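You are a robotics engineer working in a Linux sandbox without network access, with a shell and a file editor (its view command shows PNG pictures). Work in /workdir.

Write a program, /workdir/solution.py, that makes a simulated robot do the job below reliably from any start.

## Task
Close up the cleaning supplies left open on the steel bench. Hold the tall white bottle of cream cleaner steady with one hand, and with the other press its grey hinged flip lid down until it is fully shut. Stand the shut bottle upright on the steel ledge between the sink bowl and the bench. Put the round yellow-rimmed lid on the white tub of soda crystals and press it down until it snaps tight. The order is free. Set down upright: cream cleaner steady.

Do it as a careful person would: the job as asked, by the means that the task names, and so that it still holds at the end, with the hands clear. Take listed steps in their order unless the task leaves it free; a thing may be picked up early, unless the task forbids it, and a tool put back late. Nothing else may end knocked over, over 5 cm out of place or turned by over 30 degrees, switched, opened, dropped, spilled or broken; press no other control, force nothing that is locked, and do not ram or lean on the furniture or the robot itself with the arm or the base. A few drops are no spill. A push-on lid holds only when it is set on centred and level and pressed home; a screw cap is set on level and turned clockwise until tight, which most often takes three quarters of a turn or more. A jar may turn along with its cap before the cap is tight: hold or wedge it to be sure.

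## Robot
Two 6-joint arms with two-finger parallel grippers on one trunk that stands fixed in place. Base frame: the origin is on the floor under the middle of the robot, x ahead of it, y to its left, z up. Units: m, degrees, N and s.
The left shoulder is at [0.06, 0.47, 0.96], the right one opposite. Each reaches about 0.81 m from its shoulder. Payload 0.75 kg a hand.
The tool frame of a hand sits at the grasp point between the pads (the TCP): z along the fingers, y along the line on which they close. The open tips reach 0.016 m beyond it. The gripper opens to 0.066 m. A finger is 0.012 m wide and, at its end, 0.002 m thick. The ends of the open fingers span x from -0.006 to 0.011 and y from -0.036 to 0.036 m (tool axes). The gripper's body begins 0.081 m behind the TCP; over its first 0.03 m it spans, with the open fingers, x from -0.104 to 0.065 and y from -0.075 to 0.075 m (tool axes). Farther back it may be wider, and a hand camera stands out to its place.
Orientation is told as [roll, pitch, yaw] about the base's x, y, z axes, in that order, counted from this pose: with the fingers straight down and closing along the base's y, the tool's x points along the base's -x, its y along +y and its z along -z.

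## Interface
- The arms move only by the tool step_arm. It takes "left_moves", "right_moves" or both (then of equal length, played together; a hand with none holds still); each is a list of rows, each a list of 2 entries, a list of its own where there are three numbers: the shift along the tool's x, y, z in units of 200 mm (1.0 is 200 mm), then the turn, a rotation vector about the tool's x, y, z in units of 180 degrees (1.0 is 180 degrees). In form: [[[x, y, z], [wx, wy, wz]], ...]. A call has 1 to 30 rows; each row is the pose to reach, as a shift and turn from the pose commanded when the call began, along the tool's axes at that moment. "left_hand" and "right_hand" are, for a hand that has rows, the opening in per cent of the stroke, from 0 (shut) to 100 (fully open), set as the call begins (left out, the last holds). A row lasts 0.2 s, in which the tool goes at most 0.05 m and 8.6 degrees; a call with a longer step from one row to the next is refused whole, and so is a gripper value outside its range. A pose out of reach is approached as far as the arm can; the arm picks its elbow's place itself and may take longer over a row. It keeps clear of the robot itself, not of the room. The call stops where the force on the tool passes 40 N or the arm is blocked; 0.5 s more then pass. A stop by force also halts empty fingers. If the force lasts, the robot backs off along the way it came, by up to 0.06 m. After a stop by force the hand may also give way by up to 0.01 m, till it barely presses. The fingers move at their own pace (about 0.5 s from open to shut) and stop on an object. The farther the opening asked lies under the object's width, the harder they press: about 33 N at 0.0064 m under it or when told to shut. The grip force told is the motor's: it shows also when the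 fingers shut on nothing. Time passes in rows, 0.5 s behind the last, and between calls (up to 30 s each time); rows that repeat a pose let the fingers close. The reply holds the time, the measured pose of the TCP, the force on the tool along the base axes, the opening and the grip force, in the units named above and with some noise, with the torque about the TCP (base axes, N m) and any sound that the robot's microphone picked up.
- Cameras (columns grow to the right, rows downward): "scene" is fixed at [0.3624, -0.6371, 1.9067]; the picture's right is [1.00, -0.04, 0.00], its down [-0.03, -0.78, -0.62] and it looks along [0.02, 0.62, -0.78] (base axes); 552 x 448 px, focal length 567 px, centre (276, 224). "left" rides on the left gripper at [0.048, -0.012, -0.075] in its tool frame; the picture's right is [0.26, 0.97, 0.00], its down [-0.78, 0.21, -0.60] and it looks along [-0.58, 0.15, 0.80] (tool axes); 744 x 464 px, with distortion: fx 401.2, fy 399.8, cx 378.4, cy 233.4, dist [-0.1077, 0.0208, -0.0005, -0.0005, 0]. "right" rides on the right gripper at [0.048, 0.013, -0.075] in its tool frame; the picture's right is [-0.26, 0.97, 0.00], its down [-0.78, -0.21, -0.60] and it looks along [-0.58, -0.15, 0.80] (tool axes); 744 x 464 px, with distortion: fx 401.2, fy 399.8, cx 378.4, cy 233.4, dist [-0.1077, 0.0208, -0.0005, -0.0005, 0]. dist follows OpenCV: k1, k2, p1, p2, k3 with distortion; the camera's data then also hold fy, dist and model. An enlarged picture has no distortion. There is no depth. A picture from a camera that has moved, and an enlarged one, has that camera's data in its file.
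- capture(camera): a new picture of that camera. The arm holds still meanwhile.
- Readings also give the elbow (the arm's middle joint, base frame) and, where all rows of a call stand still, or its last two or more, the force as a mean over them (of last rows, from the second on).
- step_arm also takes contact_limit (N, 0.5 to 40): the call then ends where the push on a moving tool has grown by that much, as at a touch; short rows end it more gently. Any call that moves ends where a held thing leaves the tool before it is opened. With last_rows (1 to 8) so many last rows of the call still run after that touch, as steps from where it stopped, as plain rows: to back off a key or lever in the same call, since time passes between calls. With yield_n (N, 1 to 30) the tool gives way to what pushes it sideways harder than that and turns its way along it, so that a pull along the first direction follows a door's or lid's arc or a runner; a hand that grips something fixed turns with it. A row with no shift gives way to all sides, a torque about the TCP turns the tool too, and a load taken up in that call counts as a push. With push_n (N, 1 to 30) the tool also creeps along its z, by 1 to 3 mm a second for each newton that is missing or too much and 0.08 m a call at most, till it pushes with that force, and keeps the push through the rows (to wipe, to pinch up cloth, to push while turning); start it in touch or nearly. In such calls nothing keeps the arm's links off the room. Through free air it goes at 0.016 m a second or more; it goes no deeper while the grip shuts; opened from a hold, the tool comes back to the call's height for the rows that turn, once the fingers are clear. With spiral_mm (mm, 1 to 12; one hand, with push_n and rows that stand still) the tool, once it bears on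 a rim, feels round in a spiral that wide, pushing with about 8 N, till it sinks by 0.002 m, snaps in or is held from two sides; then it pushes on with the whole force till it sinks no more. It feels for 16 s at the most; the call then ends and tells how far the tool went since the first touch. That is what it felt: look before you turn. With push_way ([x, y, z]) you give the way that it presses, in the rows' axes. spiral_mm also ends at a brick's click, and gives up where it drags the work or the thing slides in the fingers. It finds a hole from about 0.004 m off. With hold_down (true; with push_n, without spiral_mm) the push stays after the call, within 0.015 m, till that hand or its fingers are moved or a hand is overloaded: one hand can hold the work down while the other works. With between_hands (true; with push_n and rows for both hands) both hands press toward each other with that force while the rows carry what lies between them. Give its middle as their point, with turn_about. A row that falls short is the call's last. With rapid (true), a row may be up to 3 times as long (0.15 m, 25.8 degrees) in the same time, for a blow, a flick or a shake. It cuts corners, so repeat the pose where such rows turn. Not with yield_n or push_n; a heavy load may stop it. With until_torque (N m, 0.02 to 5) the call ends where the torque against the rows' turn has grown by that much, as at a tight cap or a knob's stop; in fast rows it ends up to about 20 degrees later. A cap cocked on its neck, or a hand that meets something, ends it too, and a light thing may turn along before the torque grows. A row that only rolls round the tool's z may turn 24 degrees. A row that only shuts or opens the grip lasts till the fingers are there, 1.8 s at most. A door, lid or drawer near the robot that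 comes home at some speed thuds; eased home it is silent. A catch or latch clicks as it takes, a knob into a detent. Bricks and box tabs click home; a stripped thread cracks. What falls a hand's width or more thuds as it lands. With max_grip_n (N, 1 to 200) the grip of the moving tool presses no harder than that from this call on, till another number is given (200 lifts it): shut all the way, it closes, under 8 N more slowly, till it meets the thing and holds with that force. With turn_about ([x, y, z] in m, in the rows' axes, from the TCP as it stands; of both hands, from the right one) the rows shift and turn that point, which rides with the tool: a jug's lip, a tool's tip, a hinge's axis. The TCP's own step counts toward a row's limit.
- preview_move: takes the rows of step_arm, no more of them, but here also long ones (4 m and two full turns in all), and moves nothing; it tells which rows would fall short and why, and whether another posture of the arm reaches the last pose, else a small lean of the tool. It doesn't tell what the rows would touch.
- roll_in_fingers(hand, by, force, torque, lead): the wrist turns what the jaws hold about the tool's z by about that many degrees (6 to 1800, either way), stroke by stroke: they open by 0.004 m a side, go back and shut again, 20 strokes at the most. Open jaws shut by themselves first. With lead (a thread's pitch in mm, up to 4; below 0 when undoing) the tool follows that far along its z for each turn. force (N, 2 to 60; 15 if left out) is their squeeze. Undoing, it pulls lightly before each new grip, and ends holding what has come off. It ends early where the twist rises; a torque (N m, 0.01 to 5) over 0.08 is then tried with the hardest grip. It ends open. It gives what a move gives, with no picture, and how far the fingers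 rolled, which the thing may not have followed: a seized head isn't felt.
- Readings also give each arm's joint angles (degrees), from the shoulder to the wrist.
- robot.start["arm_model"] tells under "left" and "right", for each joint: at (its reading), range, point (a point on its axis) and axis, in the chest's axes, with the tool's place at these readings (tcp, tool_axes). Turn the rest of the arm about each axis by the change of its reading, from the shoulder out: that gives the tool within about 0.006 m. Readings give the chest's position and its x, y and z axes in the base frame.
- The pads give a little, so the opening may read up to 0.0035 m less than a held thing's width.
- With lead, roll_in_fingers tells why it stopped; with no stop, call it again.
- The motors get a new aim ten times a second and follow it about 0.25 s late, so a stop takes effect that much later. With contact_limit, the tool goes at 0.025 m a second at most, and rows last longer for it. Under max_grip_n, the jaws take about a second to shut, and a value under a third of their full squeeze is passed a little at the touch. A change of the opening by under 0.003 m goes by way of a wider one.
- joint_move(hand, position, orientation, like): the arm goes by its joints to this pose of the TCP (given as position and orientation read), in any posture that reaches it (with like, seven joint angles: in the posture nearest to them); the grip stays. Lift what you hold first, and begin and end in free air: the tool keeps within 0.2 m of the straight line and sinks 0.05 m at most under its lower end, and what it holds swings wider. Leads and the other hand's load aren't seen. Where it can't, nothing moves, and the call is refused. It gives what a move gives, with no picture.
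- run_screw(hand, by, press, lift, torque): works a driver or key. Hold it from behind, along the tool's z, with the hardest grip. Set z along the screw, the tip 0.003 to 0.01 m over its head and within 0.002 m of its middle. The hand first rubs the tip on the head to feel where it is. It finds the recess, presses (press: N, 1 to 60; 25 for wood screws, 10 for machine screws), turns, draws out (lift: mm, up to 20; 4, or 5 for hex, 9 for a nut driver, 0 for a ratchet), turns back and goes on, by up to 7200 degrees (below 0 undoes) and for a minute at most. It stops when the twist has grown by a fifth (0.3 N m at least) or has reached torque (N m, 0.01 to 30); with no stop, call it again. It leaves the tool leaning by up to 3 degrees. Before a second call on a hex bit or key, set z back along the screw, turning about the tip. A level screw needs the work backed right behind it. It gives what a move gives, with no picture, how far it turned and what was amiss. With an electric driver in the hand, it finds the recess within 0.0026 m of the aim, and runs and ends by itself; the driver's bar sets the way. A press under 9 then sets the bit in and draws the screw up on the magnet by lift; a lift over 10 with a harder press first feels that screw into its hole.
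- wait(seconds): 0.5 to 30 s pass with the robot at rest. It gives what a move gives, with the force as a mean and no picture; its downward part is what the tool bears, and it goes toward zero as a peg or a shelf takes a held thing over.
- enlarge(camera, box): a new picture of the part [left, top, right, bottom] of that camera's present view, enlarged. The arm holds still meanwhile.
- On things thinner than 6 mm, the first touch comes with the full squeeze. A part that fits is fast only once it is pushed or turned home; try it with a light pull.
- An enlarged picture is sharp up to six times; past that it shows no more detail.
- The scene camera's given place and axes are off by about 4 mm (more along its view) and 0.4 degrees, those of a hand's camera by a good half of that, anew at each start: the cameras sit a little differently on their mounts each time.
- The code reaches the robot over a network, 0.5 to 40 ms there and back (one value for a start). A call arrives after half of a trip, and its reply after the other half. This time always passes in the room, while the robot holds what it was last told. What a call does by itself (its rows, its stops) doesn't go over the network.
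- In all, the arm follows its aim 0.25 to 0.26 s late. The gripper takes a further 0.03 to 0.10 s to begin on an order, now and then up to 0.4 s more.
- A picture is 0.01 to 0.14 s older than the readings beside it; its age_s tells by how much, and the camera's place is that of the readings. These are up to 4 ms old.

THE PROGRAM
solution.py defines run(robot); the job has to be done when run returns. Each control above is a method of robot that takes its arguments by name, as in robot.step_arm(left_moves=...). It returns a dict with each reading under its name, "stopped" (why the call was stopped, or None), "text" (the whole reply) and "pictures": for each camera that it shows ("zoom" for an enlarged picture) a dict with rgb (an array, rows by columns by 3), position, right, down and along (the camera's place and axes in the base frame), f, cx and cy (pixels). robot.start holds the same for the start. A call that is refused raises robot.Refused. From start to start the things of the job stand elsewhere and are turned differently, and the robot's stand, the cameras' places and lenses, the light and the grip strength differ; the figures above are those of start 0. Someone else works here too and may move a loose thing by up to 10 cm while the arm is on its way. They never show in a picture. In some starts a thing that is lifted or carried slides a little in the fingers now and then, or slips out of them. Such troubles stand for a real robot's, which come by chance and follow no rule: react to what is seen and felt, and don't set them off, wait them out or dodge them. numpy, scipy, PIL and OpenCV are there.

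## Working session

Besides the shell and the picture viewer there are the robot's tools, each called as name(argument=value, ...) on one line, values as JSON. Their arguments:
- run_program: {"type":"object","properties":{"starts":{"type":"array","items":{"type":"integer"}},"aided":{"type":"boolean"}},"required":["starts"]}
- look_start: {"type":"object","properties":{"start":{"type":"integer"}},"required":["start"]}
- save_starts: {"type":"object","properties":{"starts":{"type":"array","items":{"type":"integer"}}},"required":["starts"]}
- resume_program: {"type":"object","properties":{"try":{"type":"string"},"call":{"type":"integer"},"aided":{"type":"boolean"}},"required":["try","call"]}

Start 0 reads:
t: 0.0
left_position: [0.3004, 0.4702, 1.1585]
left_orientation: [0.0, 0.4, 0.0]
left_contact_force: [-0.3, -0.7, -0.1]
left_wrist_torque: [-0.03, -0.05, -0.01]
left_grip_width: 0.0657
left_grip_force: 0.1
left_joint angles: [-0.1, -19.3, 0.0, 90.8, 0.0, 108.9, -0.2]
left_elbow: [0.019, 0.4724, 1.2643]
right_position: [0.3003, -0.4694, 1.1587]
right_orientation: [0.2, 0.2, -0.1]
right_contact_force: [-0.2, 0.4, -0.7]
right_wrist_torque: [-0.01, 0.01, -0.03]
right_grip_width: 0.0661
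right_grip_force: 0.0
right_joint angles: [0.0, -19.3, 0.0, 90.7, 0.2, 108.9, 0.1]
right_elbow: [0.0151, -0.4679, 1.2611]
chest position: [0.0001, 0.0, 0.9601]
chest axes: [[1.0, 0.0, 0.0], [0.0, 1.0, 0.0], [0.0, 0.0, 1.0]]
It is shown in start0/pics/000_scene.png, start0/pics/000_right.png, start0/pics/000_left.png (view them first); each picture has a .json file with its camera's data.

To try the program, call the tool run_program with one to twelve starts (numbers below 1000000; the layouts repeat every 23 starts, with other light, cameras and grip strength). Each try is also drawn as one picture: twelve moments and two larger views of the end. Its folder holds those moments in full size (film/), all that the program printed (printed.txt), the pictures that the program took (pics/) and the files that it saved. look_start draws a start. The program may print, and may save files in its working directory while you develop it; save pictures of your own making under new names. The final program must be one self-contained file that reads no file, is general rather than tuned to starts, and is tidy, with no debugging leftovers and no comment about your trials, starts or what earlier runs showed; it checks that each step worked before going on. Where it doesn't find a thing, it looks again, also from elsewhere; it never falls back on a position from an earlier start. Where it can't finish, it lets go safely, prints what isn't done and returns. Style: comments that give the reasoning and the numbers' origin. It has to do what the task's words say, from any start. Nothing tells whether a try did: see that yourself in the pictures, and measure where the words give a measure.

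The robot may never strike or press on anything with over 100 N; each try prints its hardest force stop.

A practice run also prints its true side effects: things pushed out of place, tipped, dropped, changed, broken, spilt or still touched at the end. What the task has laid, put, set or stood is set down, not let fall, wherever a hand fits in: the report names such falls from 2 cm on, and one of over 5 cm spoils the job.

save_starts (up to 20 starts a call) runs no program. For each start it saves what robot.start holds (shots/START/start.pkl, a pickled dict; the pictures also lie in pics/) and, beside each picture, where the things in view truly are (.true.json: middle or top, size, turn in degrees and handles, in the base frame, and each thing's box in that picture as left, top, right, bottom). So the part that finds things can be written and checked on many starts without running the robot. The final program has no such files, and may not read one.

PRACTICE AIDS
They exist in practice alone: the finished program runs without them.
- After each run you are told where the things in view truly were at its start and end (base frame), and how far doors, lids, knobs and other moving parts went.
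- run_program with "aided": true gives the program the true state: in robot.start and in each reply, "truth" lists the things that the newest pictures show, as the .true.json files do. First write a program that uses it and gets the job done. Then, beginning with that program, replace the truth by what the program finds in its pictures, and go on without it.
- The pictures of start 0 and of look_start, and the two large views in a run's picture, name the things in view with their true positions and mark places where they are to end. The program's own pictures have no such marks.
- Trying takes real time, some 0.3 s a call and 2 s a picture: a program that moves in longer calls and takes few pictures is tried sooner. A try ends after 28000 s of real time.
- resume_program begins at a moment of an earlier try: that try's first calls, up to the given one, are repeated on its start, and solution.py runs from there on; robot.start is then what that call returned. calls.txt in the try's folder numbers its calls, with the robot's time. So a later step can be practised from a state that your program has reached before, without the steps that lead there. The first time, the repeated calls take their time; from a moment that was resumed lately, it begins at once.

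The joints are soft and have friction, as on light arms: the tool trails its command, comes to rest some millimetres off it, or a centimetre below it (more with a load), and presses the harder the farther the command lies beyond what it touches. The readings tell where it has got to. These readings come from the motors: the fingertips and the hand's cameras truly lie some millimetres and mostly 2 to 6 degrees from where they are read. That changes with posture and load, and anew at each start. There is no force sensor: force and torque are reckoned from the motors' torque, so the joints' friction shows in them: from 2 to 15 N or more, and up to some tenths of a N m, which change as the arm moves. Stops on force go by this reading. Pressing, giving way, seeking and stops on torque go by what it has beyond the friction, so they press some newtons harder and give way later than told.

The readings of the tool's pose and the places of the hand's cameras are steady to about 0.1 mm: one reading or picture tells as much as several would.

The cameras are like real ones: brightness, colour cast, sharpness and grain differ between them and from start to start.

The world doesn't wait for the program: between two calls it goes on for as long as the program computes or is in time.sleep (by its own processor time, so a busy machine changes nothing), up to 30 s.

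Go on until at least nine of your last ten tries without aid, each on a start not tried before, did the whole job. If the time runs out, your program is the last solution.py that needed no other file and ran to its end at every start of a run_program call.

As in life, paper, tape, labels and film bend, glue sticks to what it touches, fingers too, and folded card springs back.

```bash
cd /workdir; ls -laR . | head -50; cat start0/pics/*.json; nproc; free -g; python -V; pip list 2>/dev/null
```

```text
.:
total 16
drwxr-xr-x  4 agent agent 4096 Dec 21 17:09 .
drwxr-xr-x 22 root  root  4096 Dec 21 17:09 ..
drwxr-xr-x  2 agent agent 4096 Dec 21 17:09 pics
drwxr-xr-x  3 agent agent 4096 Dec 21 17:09 start0

./pics:
total 8
drwxr-xr-x 2 agent agent 4096 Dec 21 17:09 .
drwxr-xr-x 4 agent agent 4096 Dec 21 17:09 ..

./start0:
total 12
drwxr-xr-x 3 agent agent 4096 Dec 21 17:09 .
drwxr-xr-x 4 agent agent 4096 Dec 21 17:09 ..
drwxr-xr-x 2 agent agent 4096 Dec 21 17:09 pics

./start0/pics:
total 1164
drwxr-xr-x 2 agent agent   4096 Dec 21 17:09 .
drwxr-xr-x 3 agent agent   4096 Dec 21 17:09 ..
-rw-r--r-- 1 agent agent    277 Jan  1  1970 000_left.json
-rw-r--r-- 1 agent agent 409124 Jan  1  1970 000_left.png
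-rw-r--r-- 1 agent agent    278 Jan  1  1970 000_right.json
-rw-r--r-- 1 agent agent 385309 Jan  1  1970 000_right.png
-rw-r--r-- 1 agent agent    198 Jan  1  1970 000_scene.json
-rw-r--r-- 1 agent agent 370089 Jan  1  1970 000_scene.png
{"position": [0.2532, 0.4574, 1.2328], "right": [-0.2542, 0.9672, 0.002], "down": [0.7804, 0.2038, 0.5911], "along": [0.5714, 0.1518, -0.8066], "f": 401.2, "cx": 378.4, "cy": 233.4, "fy": 399.8, "dist": [-0.1077, 0.0208, -0.0005, -0.0005, 0], "model": "radial", "age_s": 0.118}{"position": [0.2532, -0.4576, 1.2346], "right": [0.2604, 0.9655, 0.0018], "down": [0.778, -0.211, 0.5919], "along": [0.5718, -0.1527, -0.8061], "f": 401.2, "cx": 378.4, "cy": 233.4, "fy": 399.8, "dist": [-0.1077, 0.0208, -0.0005, -0.0005, 0], "model": "radial", "age_s": 0.135}{"position": [0.3624, -0.6371, 1.9067], "right": [0.9993, -0.0379, 0.0], "down": [-0.0298, -0.7842, -0.6198], "along": [0.0235, 0.6194, -0.7848], "f": 567.0, "cx": 276.0, "cy": 224.0, "age_s": 0.11}2
               total        used        free      shared  buff/cache   available
Mem:               3           0           3           0           0           3
Swap:              0           0           0
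Python 3.13.15
```

View /workdir/start0/pics/000_scene.png

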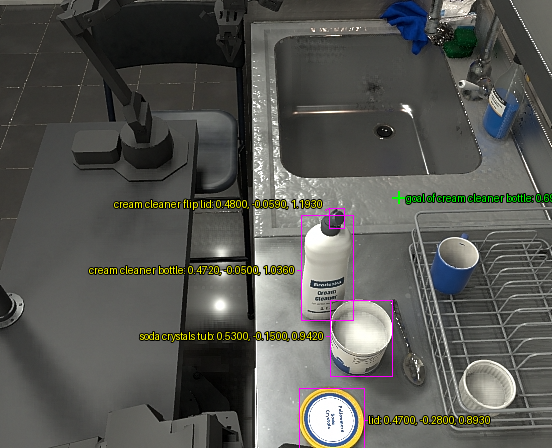

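View /workdir/start0/pics/000_right.png

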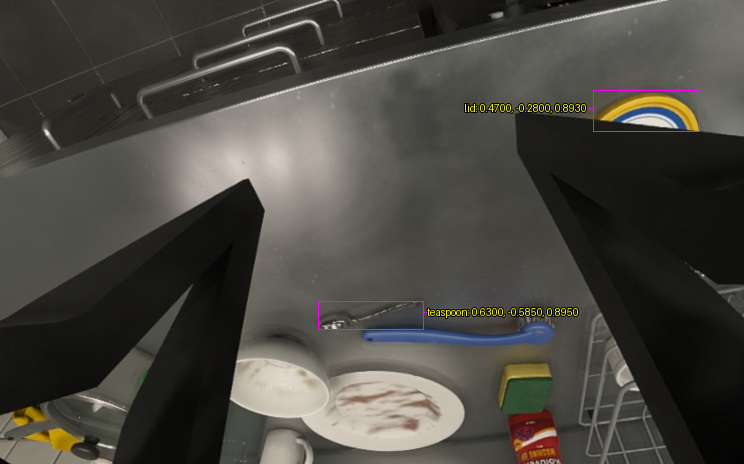

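View /workdir/start0/pics/000_left.png

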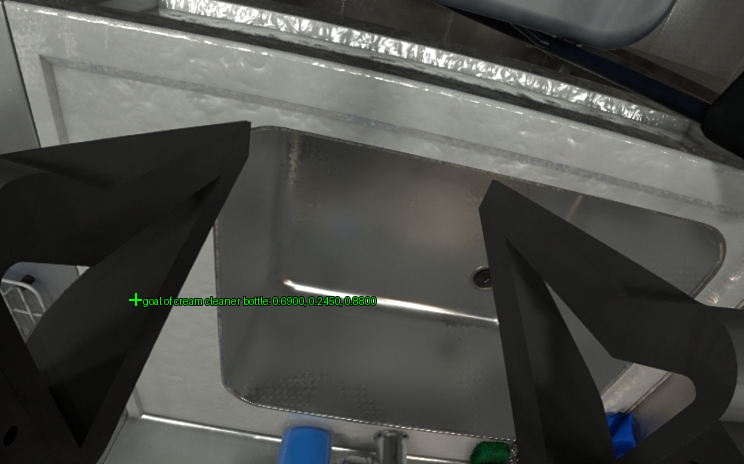

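save_starts(starts=[0,1,2,3,4,5,6,7,8,9,10,11,12,13,14,15,16,17,18,19])

```text
shots/0: start.pkl, pics/000_scene.true.json, pics/000_right.true.json, pics/000_left.true.json
shots/1: start.pkl, pics/000_scene.true.json, pics/000_right.true.json, pics/000_left.true.json
shots/2: start.pkl, pics/000_scene.true.json, pics/000_right.true.json, pics/000_left.true.json
shots/3: start.pkl, pics/000_scene.true.json, pics/000_right.true.json, pics/000_left.true.json
shots/4: start.pkl, pics/000_scene.true.json, pics/000_right.true.json, pics/000_left.true.json
shots/5: start.pkl, pics/000_scene.true.json, pics/000_right.true.json, pics/000_left.true.json
shots/6: start.pkl, pics/000_scene.true.json, pics/000_right.true.json, pics/000_left.true.json
shots/7: start.pkl, pics/000_scene.true.json, pics/000_right.true.json, pics/000_left.true.json
shots/8: start.pkl, pics/000_scene.true.json, pics/000_right.true.json, pics/000_left.true.json
shots/9: start.pkl, pics/000_scene.true.json, pics/000_right.true.json, pics/000_left.true.json
shots/10: start.pkl, pics/000_scene.true.json, pics/000_right.true.json, pics/000_left.true.json
shots/11: start.pkl, pics/000_scene.true.json, pics/000_right.true.json, pics/000_left.true.json
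shots/12: start.pkl, pics/000_scene.true.json, pics/000_right.true.json, pics/000_left.true.json
shots/13: start.pkl, pics/000_scene.true.json, pics/000_right.true.json, pics/000_left.true.json
shots/14: start.pkl, pics/000_scene.true.json, pics/000_right.true.json, pics/000_left.true.json
shots/15: start.pkl, pics/000_scene.true.json, pics/000_right.true.json, pics/000_left.true.json
shots/16: start.pkl, pics/000_scene.true.json, pics/000_right.true.json, pics/000_left.true.json
shots/17: start.pkl, pics/000_scene.true.json, pics/000_right.true.json, pics/000_left.true.json
shots/18: start.pkl, pics/000_scene.true.json, pics/000_right.true.json, pics/000_left.true.json
shots/19: start.pkl, pics/000_scene.true.json, pics/000_right.true.json, pics/000_left.true.json
```

```bash
cd /workdir; ls -R shots | head -30; cat shots/0/pics/*.true.json; python -c "
import pickle
d=pickle.load(open('shots/0/start.pkl','rb'))
for k,v in d.items():
    if k!='pictures': print(k, v)
print({k:list(v.keys()) for k,v in d['pictures'].items()})
"; python -c "import scipy, cv2, PIL, numpy; print(scipy.__version__, cv2.__version__, numpy.__version__)"; python -c "import matplotlib"; python -c "import mujoco"
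```

```text
shots:
0
1
10
11
12
13
14
15
16
17
18
19
2
3
4
5
6
7
8
9

shots/0:
pics
start.pkl

shots/0/pics:
000_left.json
000_left.png
000_left.true.json
{"time_s": 0.0, "things": [{"name": "cream cleaner bottle", "centre": [0.472, -0.05, 1.036], "size": [0.083, 0.057, 0.296], "yaw": -175.0, "tilt": 0, "foot_top_z": [0.888, 1.184]}, {"name": "cream cleaner flip lid", "centre": [0.48, -0.059, 1.193], "handles": [[0.475, -0.053, 1.205]], "moves": "turns", "axis": [0.74, 0.68, 0.0], "pivot": [0.482, -0.061, 1.175], "now": 50.0, "shut_open": [0.0, 165.0]}, {"name": "sink ledge", "top": [0.69, 0.245, 0.88], "size": [0.14, 0.54], "yaw": -90.0}, {"name": "soda crystals tub", "centre": [0.53, -0.15, 0.942], "size": [0.11, 0.11, 0.107], "yaw": -90.0, "tilt": 0, "foot_top_z": [0.888, 0.995]}, {"name": "lid", "centre": [0.47, -0.28, 0.893], "size": [0.118, 0.118, 0.01], "yaw": -90.0, "tilt": 0, "foot_top_z": [0.888, 0.897]}, {"name": "teaspoon", "centre": [0.63, -0.585, 0.895], "size": [0.14, 0.029, 0.014], "yaw": -88.0, "tilt": 0, "foot_top_z": [0.888, 0.902], "handles": [[0.629, -0.566, 0.895]]}]}{"time_s": 0.0, "things": [{"name": "cream cleaner bottle", "centre": [0.472, -0.05, 1.036], "size": [0.083, 0.057, 0.296], "yaw": -175.0, "tilt": 0, "foot_top_z": [0.888, 1.184]}, {"name": "cream cleaner flip lid", "centre": [0.48, -0.059, 1.193], "handles": [[0.475, -0.053, 1.205]], "moves": "turns", "axis": [0.74, 0.68, 0.0], "pivot": [0.482, -0.061, 1.175], "now": 50.0, "shut_open": [0.0, 165.0]}, {"name": "sink ledge", "top": [0.69, 0.245, 0.88], "size": [0.14, 0.54], "yaw": -90.0}, {"name": "soda crystals tub", "centre": [0.53, -0.15, 0.942], "size": [0.11, 0.11, 0.107], "yaw": -90.0, "tilt": 0, "foot_top_z": [0.888, 0.995]}, {"name": "lid", "centre": [0.47, -0.28, 0.893], "size":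 [0.118, 0.118, 0.01], "yaw": -90.0, "tilt": 0, "foot_top_z": [0.888, 0.897], "box": [593, 90, 699, 131]}, {"name": "teaspoon", "centre": [0.63, -0.585, 0.895], "size": [0.14, 0.029, 0.014], "yaw": -88.0, "tilt": 0, "foot_top_z": [0.888, 0.902], "handles": [[0.629, -0.566, 0.895]], "box": [318, 301, 423, 329]}]}{"time_s": 0.0, "things": [{"name": "cream cleaner bottle", "centre": [0.472, -0.05, 1.036], "size": [0.083, 0.057, 0.296], "yaw": -175.0, "tilt": 0, "foot_top_z": [0.888, 1.184], "box": [301, 215, 353, 320]}, {"name": "cream cleaner flip lid", "centre": [0.48, -0.059, 1.193], "handles": [[0.475, -0.053, 1.205]], "moves": "turns", "axis": [0.74, 0.68, 0.0], "pivot": [0.482, -0.061, 1.175], "now": 50.0, "shut_open": [0.0, 165.0], "box": [329, 208, 344, 228]}, {"name": "sink ledge", "top": [0.69, 0.245, 0.88], "size": [0.14, 0.54], "yaw": -90.0}, {"name": "soda crystals tub", "centre": [0.53, -0.15, 0.942], "size": [0.11, 0.11, 0.107], "yaw": -90.0, "tilt": 0, "foot_top_z": [0.888, 0.995], "box": [330, 300, 392, 376]}, {"name": "lid", "centre": [0.47, -0.28, 0.893], "size": [0.118, 0.118, 0.01], "yaw": -90.0, "tilt": 0, "foot_top_z": [0.888, 0.897], "box": [299, 388, 364, 448]}, {"name": "teaspoon", "centre": [0.63, -0.585, 0.895], "size": [0.14, 0.029, 0.014], "yaw": -88.0, "tilt": 0, "foot_top_z": [0.888, 0.902], "handles": [[0.629, -0.566, 0.895]]}]}stopped None
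text t: 0.0
left_position: [0.3004, 0.4702, 1.1585]
left_orientation: [0.0, 0.4, 0.0]
left_contact_force: [-0.3, -0.7, -0.1]
left_wrist_torque: [-0.03, -0.05, -0.01]
left_grip_width: 0.0657
left_grip_force: 0.1
left_joint angles: [-0.1, -19.3, 0.0, 90.8, 0.0, 108.9, -0.2]
left_elbow: [0.019, 0.4724, 1.2643]
right_position: [0.3003, -0.4694, 1.1587]
right_orientation: [0.2, 0.2, -0.1]
right_contact_force: [-0.2, 0.4, -0.7]
right_wrist_torque: [-0.01, 0.01, -0.03]
right_grip_width: 0.0661
right_grip_force: 0.0
right_joint angles: [0.0, -19.3, 0.0, 90.7, 0.2, 108.9, 0.1]
right_elbow: [0.0151, -0.4679, 1.2611]
chest position: [0.0001, 0.0, 0.9601]
chest axes: [[1.0, 0.0, 0.0], [0.0, 1.0, 0.0], [0.0, 0.0, 1.0]]
t 0.0
left_position [0.3004, 0.4702, 1.1585]
left_orientation [0.0, 0.4, 0.0]
left_contact_force [-0.3, -0.7, -0.1]
left_wrist_torque [-0.03, -0.05, -0.01]
left_grip_width 0.0657
left_grip_force 0.1
left_joint angles [-0.1, -19.3, 0.0, 90.8, 0.0, 108.9, -0.2]
left_elbow [0.019, 0.4724, 1.2643]
right_position [0.3003, -0.4694, 1.1587]
right_orientation [0.2, 0.2, -0.1]
right_contact_force [-0.2, 0.4, -0.7]
right_wrist_torque [-0.01, 0.01, -0.03]
right_grip_width 0.0661
right_grip_force 0.0
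right_joint angles [0.0, -19.3, 0.0, 90.7, 0.2, 108.9, 0.1]
right_elbow [0.0151, -0.4679, 1.2611]
chest position [0.0001, 0.0, 0.9601]
chest axes [[1.0, 0.0, 0.0], [0.0, 1.0, 0.0], [0.0, 0.0, 1.0]]
arm_model {'left': {'at': [-0.13, -19.28, 0.0, 90.76, 0.03, 108.92, -0.17], 'range': [[-175.0, 175.0], [-104.0, 70.0], [0.0, 0.0], [2.0, 178.0], [-175.0, 175.0], [-105.0, 126.0], [-175.0, 175.0]], 'point': [[0.06, 0.47, -0.048], [0.06, 0.47, 0.0], [0.06, 0.47, 0.0], [0.0171, 0.4699, 0.3028], [0.2068, 0.4703, 0.3664], [0.3016, 0.4706, 0.3981], [0.3009, 0.4705, 0.2934]], 'axis': [[0.0, 0.0, -1.0], [-0.0023, 1.0, 0.0], [0.0, 0.0, 0.0], [-0.0023, 1.0, 0.0], [-0.9482, -0.0022, -0.3176], [-0.0021, 1.0, -0.0005], [0.0069, 0.0005, 1.0]], 'slides': [False, False, False, False, False, False, False], 'tcp': [0.3003, 0.4704, 0.1984], 'tool_axes': [[-1.0, 0.0, 0.0061], [0.0, 1.0, -0.0005], [-0.0061, -0.0005, -1.0]]}, 'right': {'at': [-0.02, -19.3, 0.0, 90.72, 0.17, 108.87, 0.13], 'range': [[-175.0, 175.0], [-104.0, 70.0], [0.0, 0.0], [2.0, 178.0], [-175.0, 175.0], [-105.0, 126.0], [-175.0, 175.0]], 'point': [[0.06, -0.47, -0.0481], [0.06, -0.47, 0.0], [0.06, -0.47, 0.0], [0.0171, -0.47, 0.3028], [0.2066, -0.47, 0.3665], [0.3014, -0.4701, 0.3984], [0.3009, -0.4698, 0.2936]], 'axis': [[0.0, 0.0, 1.0], [0.0003, 1.0, 0.0], [0.0, 0.0, 0.0], [0.0003, 1.0, 0.0], [0.9479, -0.0003, 0.3186], [-0.0006, 1.0, 0.0028], [-0.0051, 0.0028, -1.0]], 'slides': [False, False, False, False, False, False, False], 'tcp': [0.3005, -0.4695, 0.1987], 'tool_axes': [[-1.0, 0.0025, 0.0044], [0.0025, 1.0, 0.0027], [-0.0043, 0.0028, -1.0]]}}
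{'scene': ['position', 'right', 'down', 'along', 'f', 'cx', 'cy', 'age_s', 'rgb'], 'right': ['position', 'right', 'down', 'along', 'f', 'cx', 'cy', 'fy', 'dist', 'model', 'age_s', 'rgb'], 'left': ['position', 'right', 'down', 'along', 'f', 'cx', 'cy', 'fy', 'dist', 'model', 'age_s', 'rgb']}
1.16.1 4.12.0 2.3.5Traceback (most recent call last):
  File "<string>", line 1, in <module>
    import matplotlib
ModuleNotFoundError: No module named 'matplotlib'
```

save_starts(starts=[20,21,22,23,24,25,26,27,28,29,30,31,32,33,34,35,36,37,38,39])

```text
shots/20: start.pkl, pics/000_scene.true.json, pics/000_right.true.json, pics/000_left.true.json
shots/21: start.pkl, pics/000_scene.true.json, pics/000_right.true.json, pics/000_left.true.json
shots/22: start.pkl, pics/000_scene.true.json, pics/000_right.true.json, pics/000_left.true.json
shots/23: start.pkl, pics/000_scene.true.json, pics/000_right.true.json, pics/000_left.true.json
shots/24: start.pkl, pics/000_scene.true.json, pics/000_right.true.json, pics/000_left.true.json
shots/25: start.pkl, pics/000_scene.true.json, pics/000_right.true.json, pics/000_left.true.json
shots/26: start.pkl, pics/000_scene.true.json, pics/000_right.true.json, pics/000_left.true.json
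shots/27: start.pkl, pics/000_scene.true.json, pics/000_right.true.json, pics/000_left.true.json
shots/28: start.pkl, pics/000_scene.true.json, pics/000_right.true.json, pics/000_left.true.json
shots/29: start.pkl, pics/000_scene.true.json, pics/000_right.true.json, pics/000_left.true.json
shots/30: start.pkl, pics/000_scene.true.json, pics/000_right.true.json, pics/000_left.true.json
shots/31: start.pkl, pics/000_scene.true.json, pics/000_right.true.json, pics/000_left.true.json
shots/32: start.pkl, pics/000_scene.true.json, pics/000_right.true.json, pics/000_left.true.json
shots/33: start.pkl, pics/000_scene.true.json, pics/000_right.true.json, pics/000_left.true.json
shots/34: start.pkl, pics/000_scene.true.json, pics/000_right.true.json, pics/000_left.true.json
shots/35: start.pkl, pics/000_scene.true.json, pics/000_right.true.json, pics/000_left.true.json
shots/36: start.pkl, pics/000_scene.true.json, pics/000_right.true.json, pics/000_left.true.json
shots/37: start.pkl, pics/000_scene.true.json, pics/000_right.true.json, pics/000_left.true.json
shots/38: start.pkl, pics/000_scene.true.json, pics/000_right.true.json, pics/000_left.true.json
shots/39: start.pkl, pics/000_scene.true.json, pics/000_right.true.json, pics/000_left.true.json
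```

```bash
cd /workdir; mkdir -p tools view; cat > tools/list.py <<'E'
import json,pickle,numpy as np,sys
for s in range(40):
    t=json.load(open(f'shots/{s}/pics/000_scene.true.json'))['things']
    d={x['name']:x for x in t}
    b=d['cream cleaner bottle'];f=d['cream cleaner flip lid'];tub=d['soda crystals tub'];l=d['lid'];le=d['sink ledge']
    st=pickle.load(open(f'shots/{s}/start.pkl','rb'))
    ax=f['axis']
    print(s,'B',b['centre'],b['size'],b['yaw'],'F',f['now'],round(np.degrees(np.arctan2(ax[1],ax[0]))),np.round(np.array(f['pivot'])-b['centre'],3),'T',tub['centre'],tub['size'],'L',l['centre'],l['size'],l['yaw'],'LE',le['top'],le['yaw'],[k for k in d if k not in('cream cleaner bottle','cream cleaner flip lid','soda crystals tub','lid','sink ledge')], np.round(st['pictures']['scene']['position'],2))
E
python tools/list.py
python - <<'E'
from PIL import Image
W=Image.new('RGB',(552*4,448*3))
for s in range(12):
    W.paste(Image.open(f'/workdir/shots/{s}/pics/000_scene.png'),((s%4)*552,(s//4)*448))
W.save('/workdir/view/a.png')
W=Image.new('RGB',(552*4,448*3))
for s in range(12):
    W.paste(Image.open(f'/workdir/shots/{s+12}/pics/000_scene.png'),((s%4)*552,(s//4)*448))
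W.save('/workdir/view/b.png')
E
```

```text
0 B [0.472, -0.05, 1.036] [0.083, 0.057, 0.296] -175.0 F 50.0 43 [ 0.01  -0.011  0.139] T [0.53, -0.15, 0.942] [0.11, 0.11, 0.107] L [0.47, -0.28, 0.893] [0.118, 0.118, 0.01] -90.0 LE [0.69, 0.245, 0.88] -90.0 ['teaspoon'] [ 0.36 -0.64  1.91]
1 B [0.36, 0.032, 1.036] [0.083, 0.057, 0.296] 147.0 F 50.0 5 [ 0.001 -0.015  0.139] T [0.389, -0.103, 0.942] [0.11, 0.11, 0.107] L [0.37, -0.28, 0.893] [0.118, 0.118, 0.01] -90.0 LE [0.59, 0.245, 0.88] -90.0 ['dish brush', 'teaspoon'] [ 0.23 -0.57  1.89]
2 B [0.441, 0.019, 1.036] [0.083, 0.057, 0.296] -128.0 F 50.0 90 [0.015 0.    0.139] T [0.349, -0.135, 0.942] [0.11, 0.11, 0.107] L [0.42, -0.28, 0.893] [0.118, 0.118, 0.01] -90.0 LE [0.64, 0.245, 0.88] -90.0 ['teaspoon', 'dish brush'] [0.09 0.66 1.76]
3 B [0.416, 0.089, 1.036] [0.083, 0.057, 0.296] -179.0 F 50.0 39 [ 0.009 -0.012  0.139] T [0.37, -0.062, 0.942] [0.11, 0.11, 0.107] L [0.37, -0.23, 0.893] [0.118, 0.118, 0.01] -90.0 LE [0.59, 0.295, 0.88] -90.0 ['teaspoon', 'dish brush', 'cereal bowl'] [ 0.15 -0.47  1.94]
4 B [0.4, 0.021, 1.036] [0.083, 0.057, 0.296] -22.0 F 50.0 -164 [-0.004  0.014  0.139] T [0.359, -0.134, 0.942] [0.11, 0.11, 0.107] L [0.37, -0.28, 0.893] [0.118, 0.118, 0.01] -90.0 LE [0.59, 0.245, 0.88] -90.0 ['teaspoon', 'dish brush'] [0.26 0.59 1.88]
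5 B [0.396, 0.068, 1.036] [0.083, 0.057, 0.296] -71.0 F 50.0 147 [0.008 0.013 0.139] T [0.413, -0.092, 0.942] [0.11, 0.11, 0.107] L [0.47, -0.23, 0.893] [0.118, 0.118, 0.01] -90.0 LE [0.69, 0.295, 0.88] -90.0 ['teaspoon'] [0.21 0.58 1.91]
6 B [0.417, -0.013, 1.036] [0.083, 0.057, 0.296] 132.0 F 50.0 -10 [-0.003 -0.015  0.139] T [0.395, -0.143, 0.942] [0.11, 0.11, 0.107] L [0.42, -0.33, 0.893] [0.118, 0.118, 0.01] -90.0 LE [0.64, 0.195, 0.88] -90.0 ['dish brush', 'teaspoon'] [ 0.11 -0.39  1.95]
7 B [0.485, 0.039, 1.036] [0.083, 0.057, 0.296] 76.0 F 50.0 -66 [-0.014 -0.006  0.139] T [0.512, -0.161, 0.942] [0.11, 0.11, 0.107] L [0.47, -0.33, 0.893] [0.118, 0.118, 0.01] -90.0 LE [0.69, 0.195, 0.88] -90.0 [] [ 0.17 -0.95  2.03]
8 B [0.526, 0.044, 1.036] [0.083, 0.057, 0.296] -58.0 F 50.0 160 [0.005 0.014 0.139] T [0.464, -0.12, 0.942] [0.11, 0.11, 0.107] L [0.47, -0.28, 0.893] [0.118, 0.118, 0.01] -90.0 LE [0.69, 0.245, 0.88] -90.0 ['teaspoon'] [0.43 0.71 1.86]
9 B [0.401, 0.096, 1.036] [0.083, 0.057, 0.296] 52.0 F 50.0 -89 [-0.015  0.     0.139] T [0.411, -0.128, 0.942] [0.11, 0.11, 0.107] L [0.42, -0.28, 0.893] [0.118, 0.118, 0.01] -90.0 LE [0.64, 0.245, 0.88] -90.0 ['teaspoon', 'dish brush'] [0.08 0.85 2.07]
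10 B [0.488, 0.036, 1.036] [0.083, 0.057, 0.296] -82.0 F 50.0 136 [0.01  0.011 0.139] T [0.444, -0.114, 0.942] [0.11, 0.11, 0.107] L [0.42, -0.28, 0.893] [0.118, 0.118, 0.01] -90.0 LE [0.64, 0.245, 0.88] -90.0 ['teaspoon', 'dish brush'] [ 0.27 -0.65  1.84]
11 B [0.401, 0.042, 1.036] [0.083, 0.057, 0.296] -23.0 F 50.0 -166 [-0.004  0.015  0.139] T [0.46, -0.155, 0.942] [0.11, 0.11, 0.107] L [0.47, -0.33, 0.893] [0.118, 0.118, 0.01] -90.0 LE [0.69, 0.195, 0.88] -90.0 [] [0.53 0.63 1.92]Traceback (most recent call last):
  File "/workdir/tools/list.py", line 5, in <module>
    b=d['cream cleaner bottle'];f=d['cream cleaner flip lid'];tub=d['soda crystals tub'];l=d['lid'];le=d['sink ledge']
                                                                                                       ~^^^^^^^^^^^^^^
KeyError: 'sink ledge'
```

```bash
cd /workdir; cat > tools/list.py <<'E'
import json,pickle,numpy as np,sys
for s in range(40):
    d={}
    for c in ['scene','left','right']:
        t=json.load(open(f'shots/{s}/pics/000_{c}.true.json'))['things']
        d.update({x['name']:x for x in t})
    b=d['cream cleaner bottle'];f=d['cream cleaner flip lid'];tub=d['soda crystals tub'];l=d.get('lid',{});le=d.get('sink ledge',{})
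    st=pickle.load(open(f'shots/{s}/start.pkl','rb'))
    ax=f['axis']
    print(s,'B',b['centre'],b['yaw'],'F',f['now'],round(np.degrees(np.arctan2(ax[1],ax[0]))),'T',tub['centre'][:2],'L',l.get('centre'),'LE',le.get('top'),np.round(st['pictures']['scene']['position'],2),st['pictures']['scene']['f'],st['pictures']['scene']['rgb'].shape,st['left_position'],st['right_position'])
E
python tools/list.py

```

```text
0 B [0.472, -0.05, 1.036] -175.0 F 50.0 43 T [0.53, -0.15] L [0.47, -0.28, 0.893] LE [0.69, 0.245, 0.88] [ 0.36 -0.64  1.91] 567.0 (448, 552, 3) [0.3004, 0.4702, 1.1585] [0.3003, -0.4694, 1.1587]
1 B [0.36, 0.032, 1.036] 147.0 F 50.0 5 T [0.389, -0.103] L [0.37, -0.28, 0.893] LE [0.59, 0.245, 0.88] [ 0.23 -0.57  1.89] 531.8 (448, 552, 3) [0.3, 0.4704, 1.1581] [0.3004, -0.4704, 1.1581]
2 B [0.441, 0.019, 1.036] -128.0 F 50.0 90 T [0.349, -0.135] L [0.42, -0.28, 0.893] LE [0.64, 0.245, 0.88] [0.09 0.66 1.76] 447.9 (448, 552, 3) [0.3006, 0.4704, 1.158] [0.3004, -0.4705, 1.1588]
3 B [0.416, 0.089, 1.036] -179.0 F 50.0 39 T [0.37, -0.062] L [0.37, -0.23, 0.893] LE [0.59, 0.295, 0.88] [ 0.15 -0.47  1.94] 519.8 (448, 552, 3) [0.3, 0.4698, 1.1585] [0.3005, -0.4702, 1.1582]
4 B [0.4, 0.021, 1.036] -22.0 F 50.0 -164 T [0.359, -0.134] L [0.37, -0.28, 0.893] LE [0.59, 0.245, 0.88] [0.26 0.59 1.88] 553.7 (448, 552, 3) [0.3006, 0.4701, 1.1579] [0.3005, -0.4698, 1.1582]
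5 B [0.396, 0.068, 1.036] -71.0 F 50.0 147 T [0.413, -0.092] L [0.47, -0.23, 0.893] LE [0.69, 0.295, 0.88] [0.21 0.58 1.91] 508.4 (448, 552, 3) [0.3006, 0.4702, 1.1579] [0.3008, -0.47, 1.1585]
6 B [0.417, -0.013, 1.036] 132.0 F 50.0 -10 T [0.395, -0.143] L [0.42, -0.33, 0.893] LE [0.64, 0.195, 0.88] [ 0.11 -0.39  1.95] 535.8 (448, 552, 3) [0.3005, 0.4696, 1.1581] [0.3006, -0.4701, 1.1582]
7 B [0.485, 0.039, 1.036] 76.0 F 50.0 -66 T [0.512, -0.161] L [0.47, -0.33, 0.893] LE [0.69, 0.195, 0.88] [ 0.17 -0.95  2.03] 615.4 (448, 552, 3) [0.3004, 0.4704, 1.1585] [0.3004, -0.4702, 1.1583]
8 B [0.526, 0.044, 1.036] -58.0 F 50.0 160 T [0.464, -0.12] L [0.47, -0.28, 0.893] LE [0.69, 0.245, 0.88] [0.43 0.71 1.86] 530.9 (448, 552, 3) [0.3006, 0.4697, 1.1577] [0.3003, -0.4702, 1.1581]
9 B [0.401, 0.096, 1.036] 52.0 F 50.0 -89 T [0.411, -0.128] L [0.42, -0.28, 0.893] LE [0.64, 0.245, 0.88] [0.08 0.85 2.07] 615.4 (448, 552, 3) [0.3008, 0.4701, 1.1575] [0.3004, -0.4703, 1.1587]
10 B [0.488, 0.036, 1.036] -82.0 F 50.0 136 T [0.444, -0.114] L [0.42, -0.28, 0.893] LE [0.64, 0.245, 0.88] [ 0.27 -0.65  1.84] 520.6 (448, 552, 3) [0.3004, 0.4702, 1.1578] [0.3006, -0.4706, 1.1579]
11 B [0.401, 0.042, 1.036] -23.0 F 50.0 -166 T [0.46, -0.155] L [0.47, -0.33, 0.893] LE [0.69, 0.195, 0.88] [0.53 0.63 1.92] 615.4 (448, 552, 3) [0.3004, 0.47, 1.1581] [0.3007, -0.4704, 1.1584]
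12 B [0.275, -0.08, 1.036] 152.0 F 50.0 10 T [0.418, -0.121] L [0.37, -0.28, 0.893] LE None [ 0.53 -0.74  1.82] 538.6 (448, 552, 3) [0.3, 0.4706, 1.1584] [0.3008, -0.4701, 1.1585]
13 B [0.419, 0.114, 1.036] 131.0 F 50.0 -12 T [0.372, -0.075] L [0.37, -0.23, 0.893] LE [0.59, 0.295, 0.88] [0.04 0.4  1.92] 546.1 (448, 552, 3) [0.3004, 0.4706, 1.1577] [0.3005, -0.4702, 1.1583]
14 B [0.348, 0.087, 1.036] 91.0 F 50.0 -51 T [0.471, -0.056] L [0.42, -0.28, 0.893] LE [0.64, 0.245, 0.88] [ 0.5  -0.65  1.9 ] 527.5 (448, 552, 3) [0.3002, 0.4695, 1.1588] [0.3008, -0.4697, 1.1583]
15 B [0.389, 0.092, 1.036] -158.0 F 50.0 60 T [0.352, -0.087] L [0.42, -0.23, 0.893] LE [0.64, 0.295, 0.88] [0.17 0.52 1.94] 543.8 (448, 552, 3) [0.3004, 0.4706, 1.1576] [0.3003, -0.4701, 1.1582]
16 B [0.404, 0.059, 1.036] 3.0 F 50.0 -139 T [0.39, -0.053] L [0.37, -0.23, 0.893] LE [0.59, 0.295, 0.88] [ 0.29 -0.68  1.83] 551.3 (448, 552, 3) [0.3007, 0.4705, 1.1578] [0.3005, -0.4701, 1.1585]
17 B [0.432, -0.069, 1.036] 80.0 F 50.0 -62 T [0.471, -0.201] L [0.47, -0.33, 0.893] LE [0.69, 0.195, 0.88] [-0.01 -0.39  1.87] 589.9 (448, 552, 3) [0.3001, 0.4698, 1.1584] [0.3003, -0.4704, 1.1589]
18 B [0.49, 0.076, 1.036] -2.0 F 50.0 -144 T [0.362, -0.144] L [0.37, -0.28, 0.893] LE [0.59, 0.245, 0.88] [-0.13  0.61  2.14] 615.4 (448, 552, 3) [0.3004, 0.4703, 1.1579] [0.3007, -0.4701, 1.1587]
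19 B [0.513, 0.085, 1.036] 54.0 F 50.0 -88 T [0.387, -0.108] L [0.42, -0.28, 0.893] LE [0.64, 0.245, 0.88] [0.3  0.59 1.91] 516.8 (448, 552, 3) [0.3001, 0.4707, 1.1578] [0.3004, -0.4698, 1.1581]
20 B [0.375, -0.027, 1.036] -87.0 F 50.0 131 T [0.48, -0.08] L [0.42, -0.23, 0.893] LE [0.64, 0.295, 0.88] [0.27 0.91 2.12] 615.4 (448, 552, 3) [0.3004, 0.4696, 1.1576] [0.3001, -0.4702, 1.159]
21 B [0.35, -0.001, 1.036] -113.0 F 50.0 104 T [0.422, -0.179] L [0.42, -0.33, 0.893] LE [0.64, 0.195, 0.88] [0.2  0.47 1.95] 532.1 (448, 552, 3) [0.3003, 0.4701, 1.158] [0.3006, -0.4702, 1.1584]
22 B [0.533, 0.014, 1.036] -171.0 F 50.0 47 T [0.393, -0.126] L [0.42, -0.33, 0.893] LE None [ 0.19 -0.46  1.96] 484.9 (448, 552, 3) [0.3002, 0.4702, 1.1583] [0.3008, -0.4703, 1.1584]
23 B [0.472, -0.05, 1.036] -175.0 F 50.0 43 T [0.53, -0.15] L [0.47, -0.28, 0.893] LE [0.69, 0.245, 0.88] [ 0.19 -0.45  1.97] 572.5 (448, 552, 3) [0.3005, 0.4703, 1.1583] [0.3005, -0.4696, 1.1587]
24 B [0.36, 0.032, 1.036] 147.0 F 50.0 5 T [0.389, -0.103] L [0.37, -0.28, 0.893] LE [0.59, 0.245, 0.88] [ 0.28 -0.63  1.85] 523.0 (448, 552, 3) [0.3001, 0.4703, 1.158] [0.3003, -0.4706, 1.1581]
25 B [0.441, 0.019, 1.036] -128.0 F 50.0 90 T [0.349, -0.135] L [0.42, -0.28, 0.893] LE [0.64, 0.245, 0.88] [ 0.2  -0.62  1.85] 538.5 (448, 552, 3) [0.3006, 0.4705, 1.158] [0.3006, -0.4704, 1.1587]
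26 B [0.416, 0.089, 1.036] -179.0 F 50.0 39 T [0.37, -0.062] L [0.37, -0.23, 0.893] LE [0.59, 0.295, 0.88] [-0.11  0.51  1.73] 461.9 (448, 552, 3) [0.3001, 0.4699, 1.1584] [0.3004, -0.47, 1.1582]
27 B [0.4, 0.021, 1.036] -22.0 F 50.0 -164 T [0.359, -0.134] L [0.37, -0.28, 0.893] LE [0.59, 0.245, 0.88] [ 0.32 -0.76  1.72] 501.3 (448, 552, 3) [0.3005, 0.47, 1.1578] [0.3003, -0.4698, 1.1584]
28 B [0.396, 0.068, 1.036] -71.0 F 50.0 147 T [0.413, -0.092] L [0.47, -0.23, 0.893] LE [0.69, 0.295, 0.88] [ 0.42 -0.61  1.95] 593.0 (448, 552, 3) [0.3006, 0.4702, 1.158] [0.3008, -0.4698, 1.1584]
29 B [0.417, -0.013, 1.036] 132.0 F 50.0 -10 T [0.395, -0.143] L [0.42, -0.33, 0.893] LE None [-0.07 -0.52  1.74] 494.1 (448, 552, 3) [0.3003, 0.4697, 1.1581] [0.3005, -0.4699, 1.1581]
30 B [0.485, 0.039, 1.036] 76.0 F 50.0 -66 T [0.512, -0.161] L [0.47, -0.33, 0.893] LE [0.69, 0.195, 0.88] [0.29 0.56 1.94] 587.4 (448, 552, 3) [0.3004, 0.4704, 1.1586] [0.3005, -0.4699, 1.1583]
31 B [0.526, 0.044, 1.036] -58.0 F 50.0 160 T [0.464, -0.12] L [0.47, -0.28, 0.893] LE [0.69, 0.245, 0.88] [ 0.25 -0.49  1.97] 549.4 (448, 552, 3) [0.3007, 0.4697, 1.1577] [0.3003, -0.4703, 1.1583]
32 B [0.401, 0.096, 1.036] 52.0 F 50.0 -89 T [0.411, -0.128] L [0.42, -0.28, 0.893] LE [0.64, 0.245, 0.88] [ 0.43 -0.59  1.94] 527.7 (448, 552, 3) [0.3006, 0.47, 1.1578] [0.3004, -0.4703, 1.1588]
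33 B [0.488, 0.036, 1.036] -82.0 F 50.0 136 T [0.444, -0.114] L [0.42, -0.28, 0.893] LE None [ 0.14 -0.45  1.94] 499.8 (448, 552, 3) [0.3005, 0.4704, 1.1579] [0.3007, -0.4706, 1.1582]
34 B [0.401, 0.042, 1.036] -23.0 F 50.0 -166 T [0.46, -0.155] L [0.47, -0.33, 0.893] LE None [ 0.75 -1.29  2.3 ] 615.4 (448, 552, 3) [0.3005, 0.4701, 1.1583] [0.3007, -0.4704, 1.1584]
35 B [0.275, -0.08, 1.036] 152.0 F 50.0 10 T [0.418, -0.121] L [0.37, -0.28, 0.893] LE [0.59, 0.245, 0.88] [0.4  0.61 1.94] 500.4 (448, 552, 3) [0.3002, 0.4707, 1.1586] [0.3008, -0.47, 1.1586]
36 B [0.419, 0.114, 1.036] 131.0 F 50.0 -12 T [0.372, -0.075] L [0.37, -0.23, 0.893] LE [0.59, 0.295, 0.88] [0.16 0.49 1.93] 500.6 (448, 552, 3) [0.3004, 0.4705, 1.1576] [0.3004, -0.4702, 1.1584]
37 B [0.348, 0.087, 1.036] 91.0 F 50.0 -51 T [0.471, -0.056] L [0.42, -0.28, 0.893] LE [0.64, 0.245, 0.88] [ 0.5  -0.74  1.81] 512.5 (448, 552, 3) [0.3003, 0.4697, 1.1586] [0.3008, -0.47, 1.1582]
38 B [0.389, 0.092, 1.036] -158.0 F 50.0 60 T [0.352, -0.087] L [0.42, -0.23, 0.893] LE [0.64, 0.295, 0.88] [0.18 0.74 1.75] 516.7 (448, 552, 3) [0.3003, 0.4705, 1.1577] [0.3003, -0.4702, 1.1583]
39 B [0.404, 0.059, 1.036] 3.0 F 50.0 -139 T [0.39, -0.053] L [0.37, -0.23, 0.893] LE [0.59, 0.295, 0.88] [ 0.17 -0.54  1.91] 560.2 (448, 552, 3) [0.3005, 0.4702, 1.1576] [0.3004, -0.4703, 1.1585]
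```

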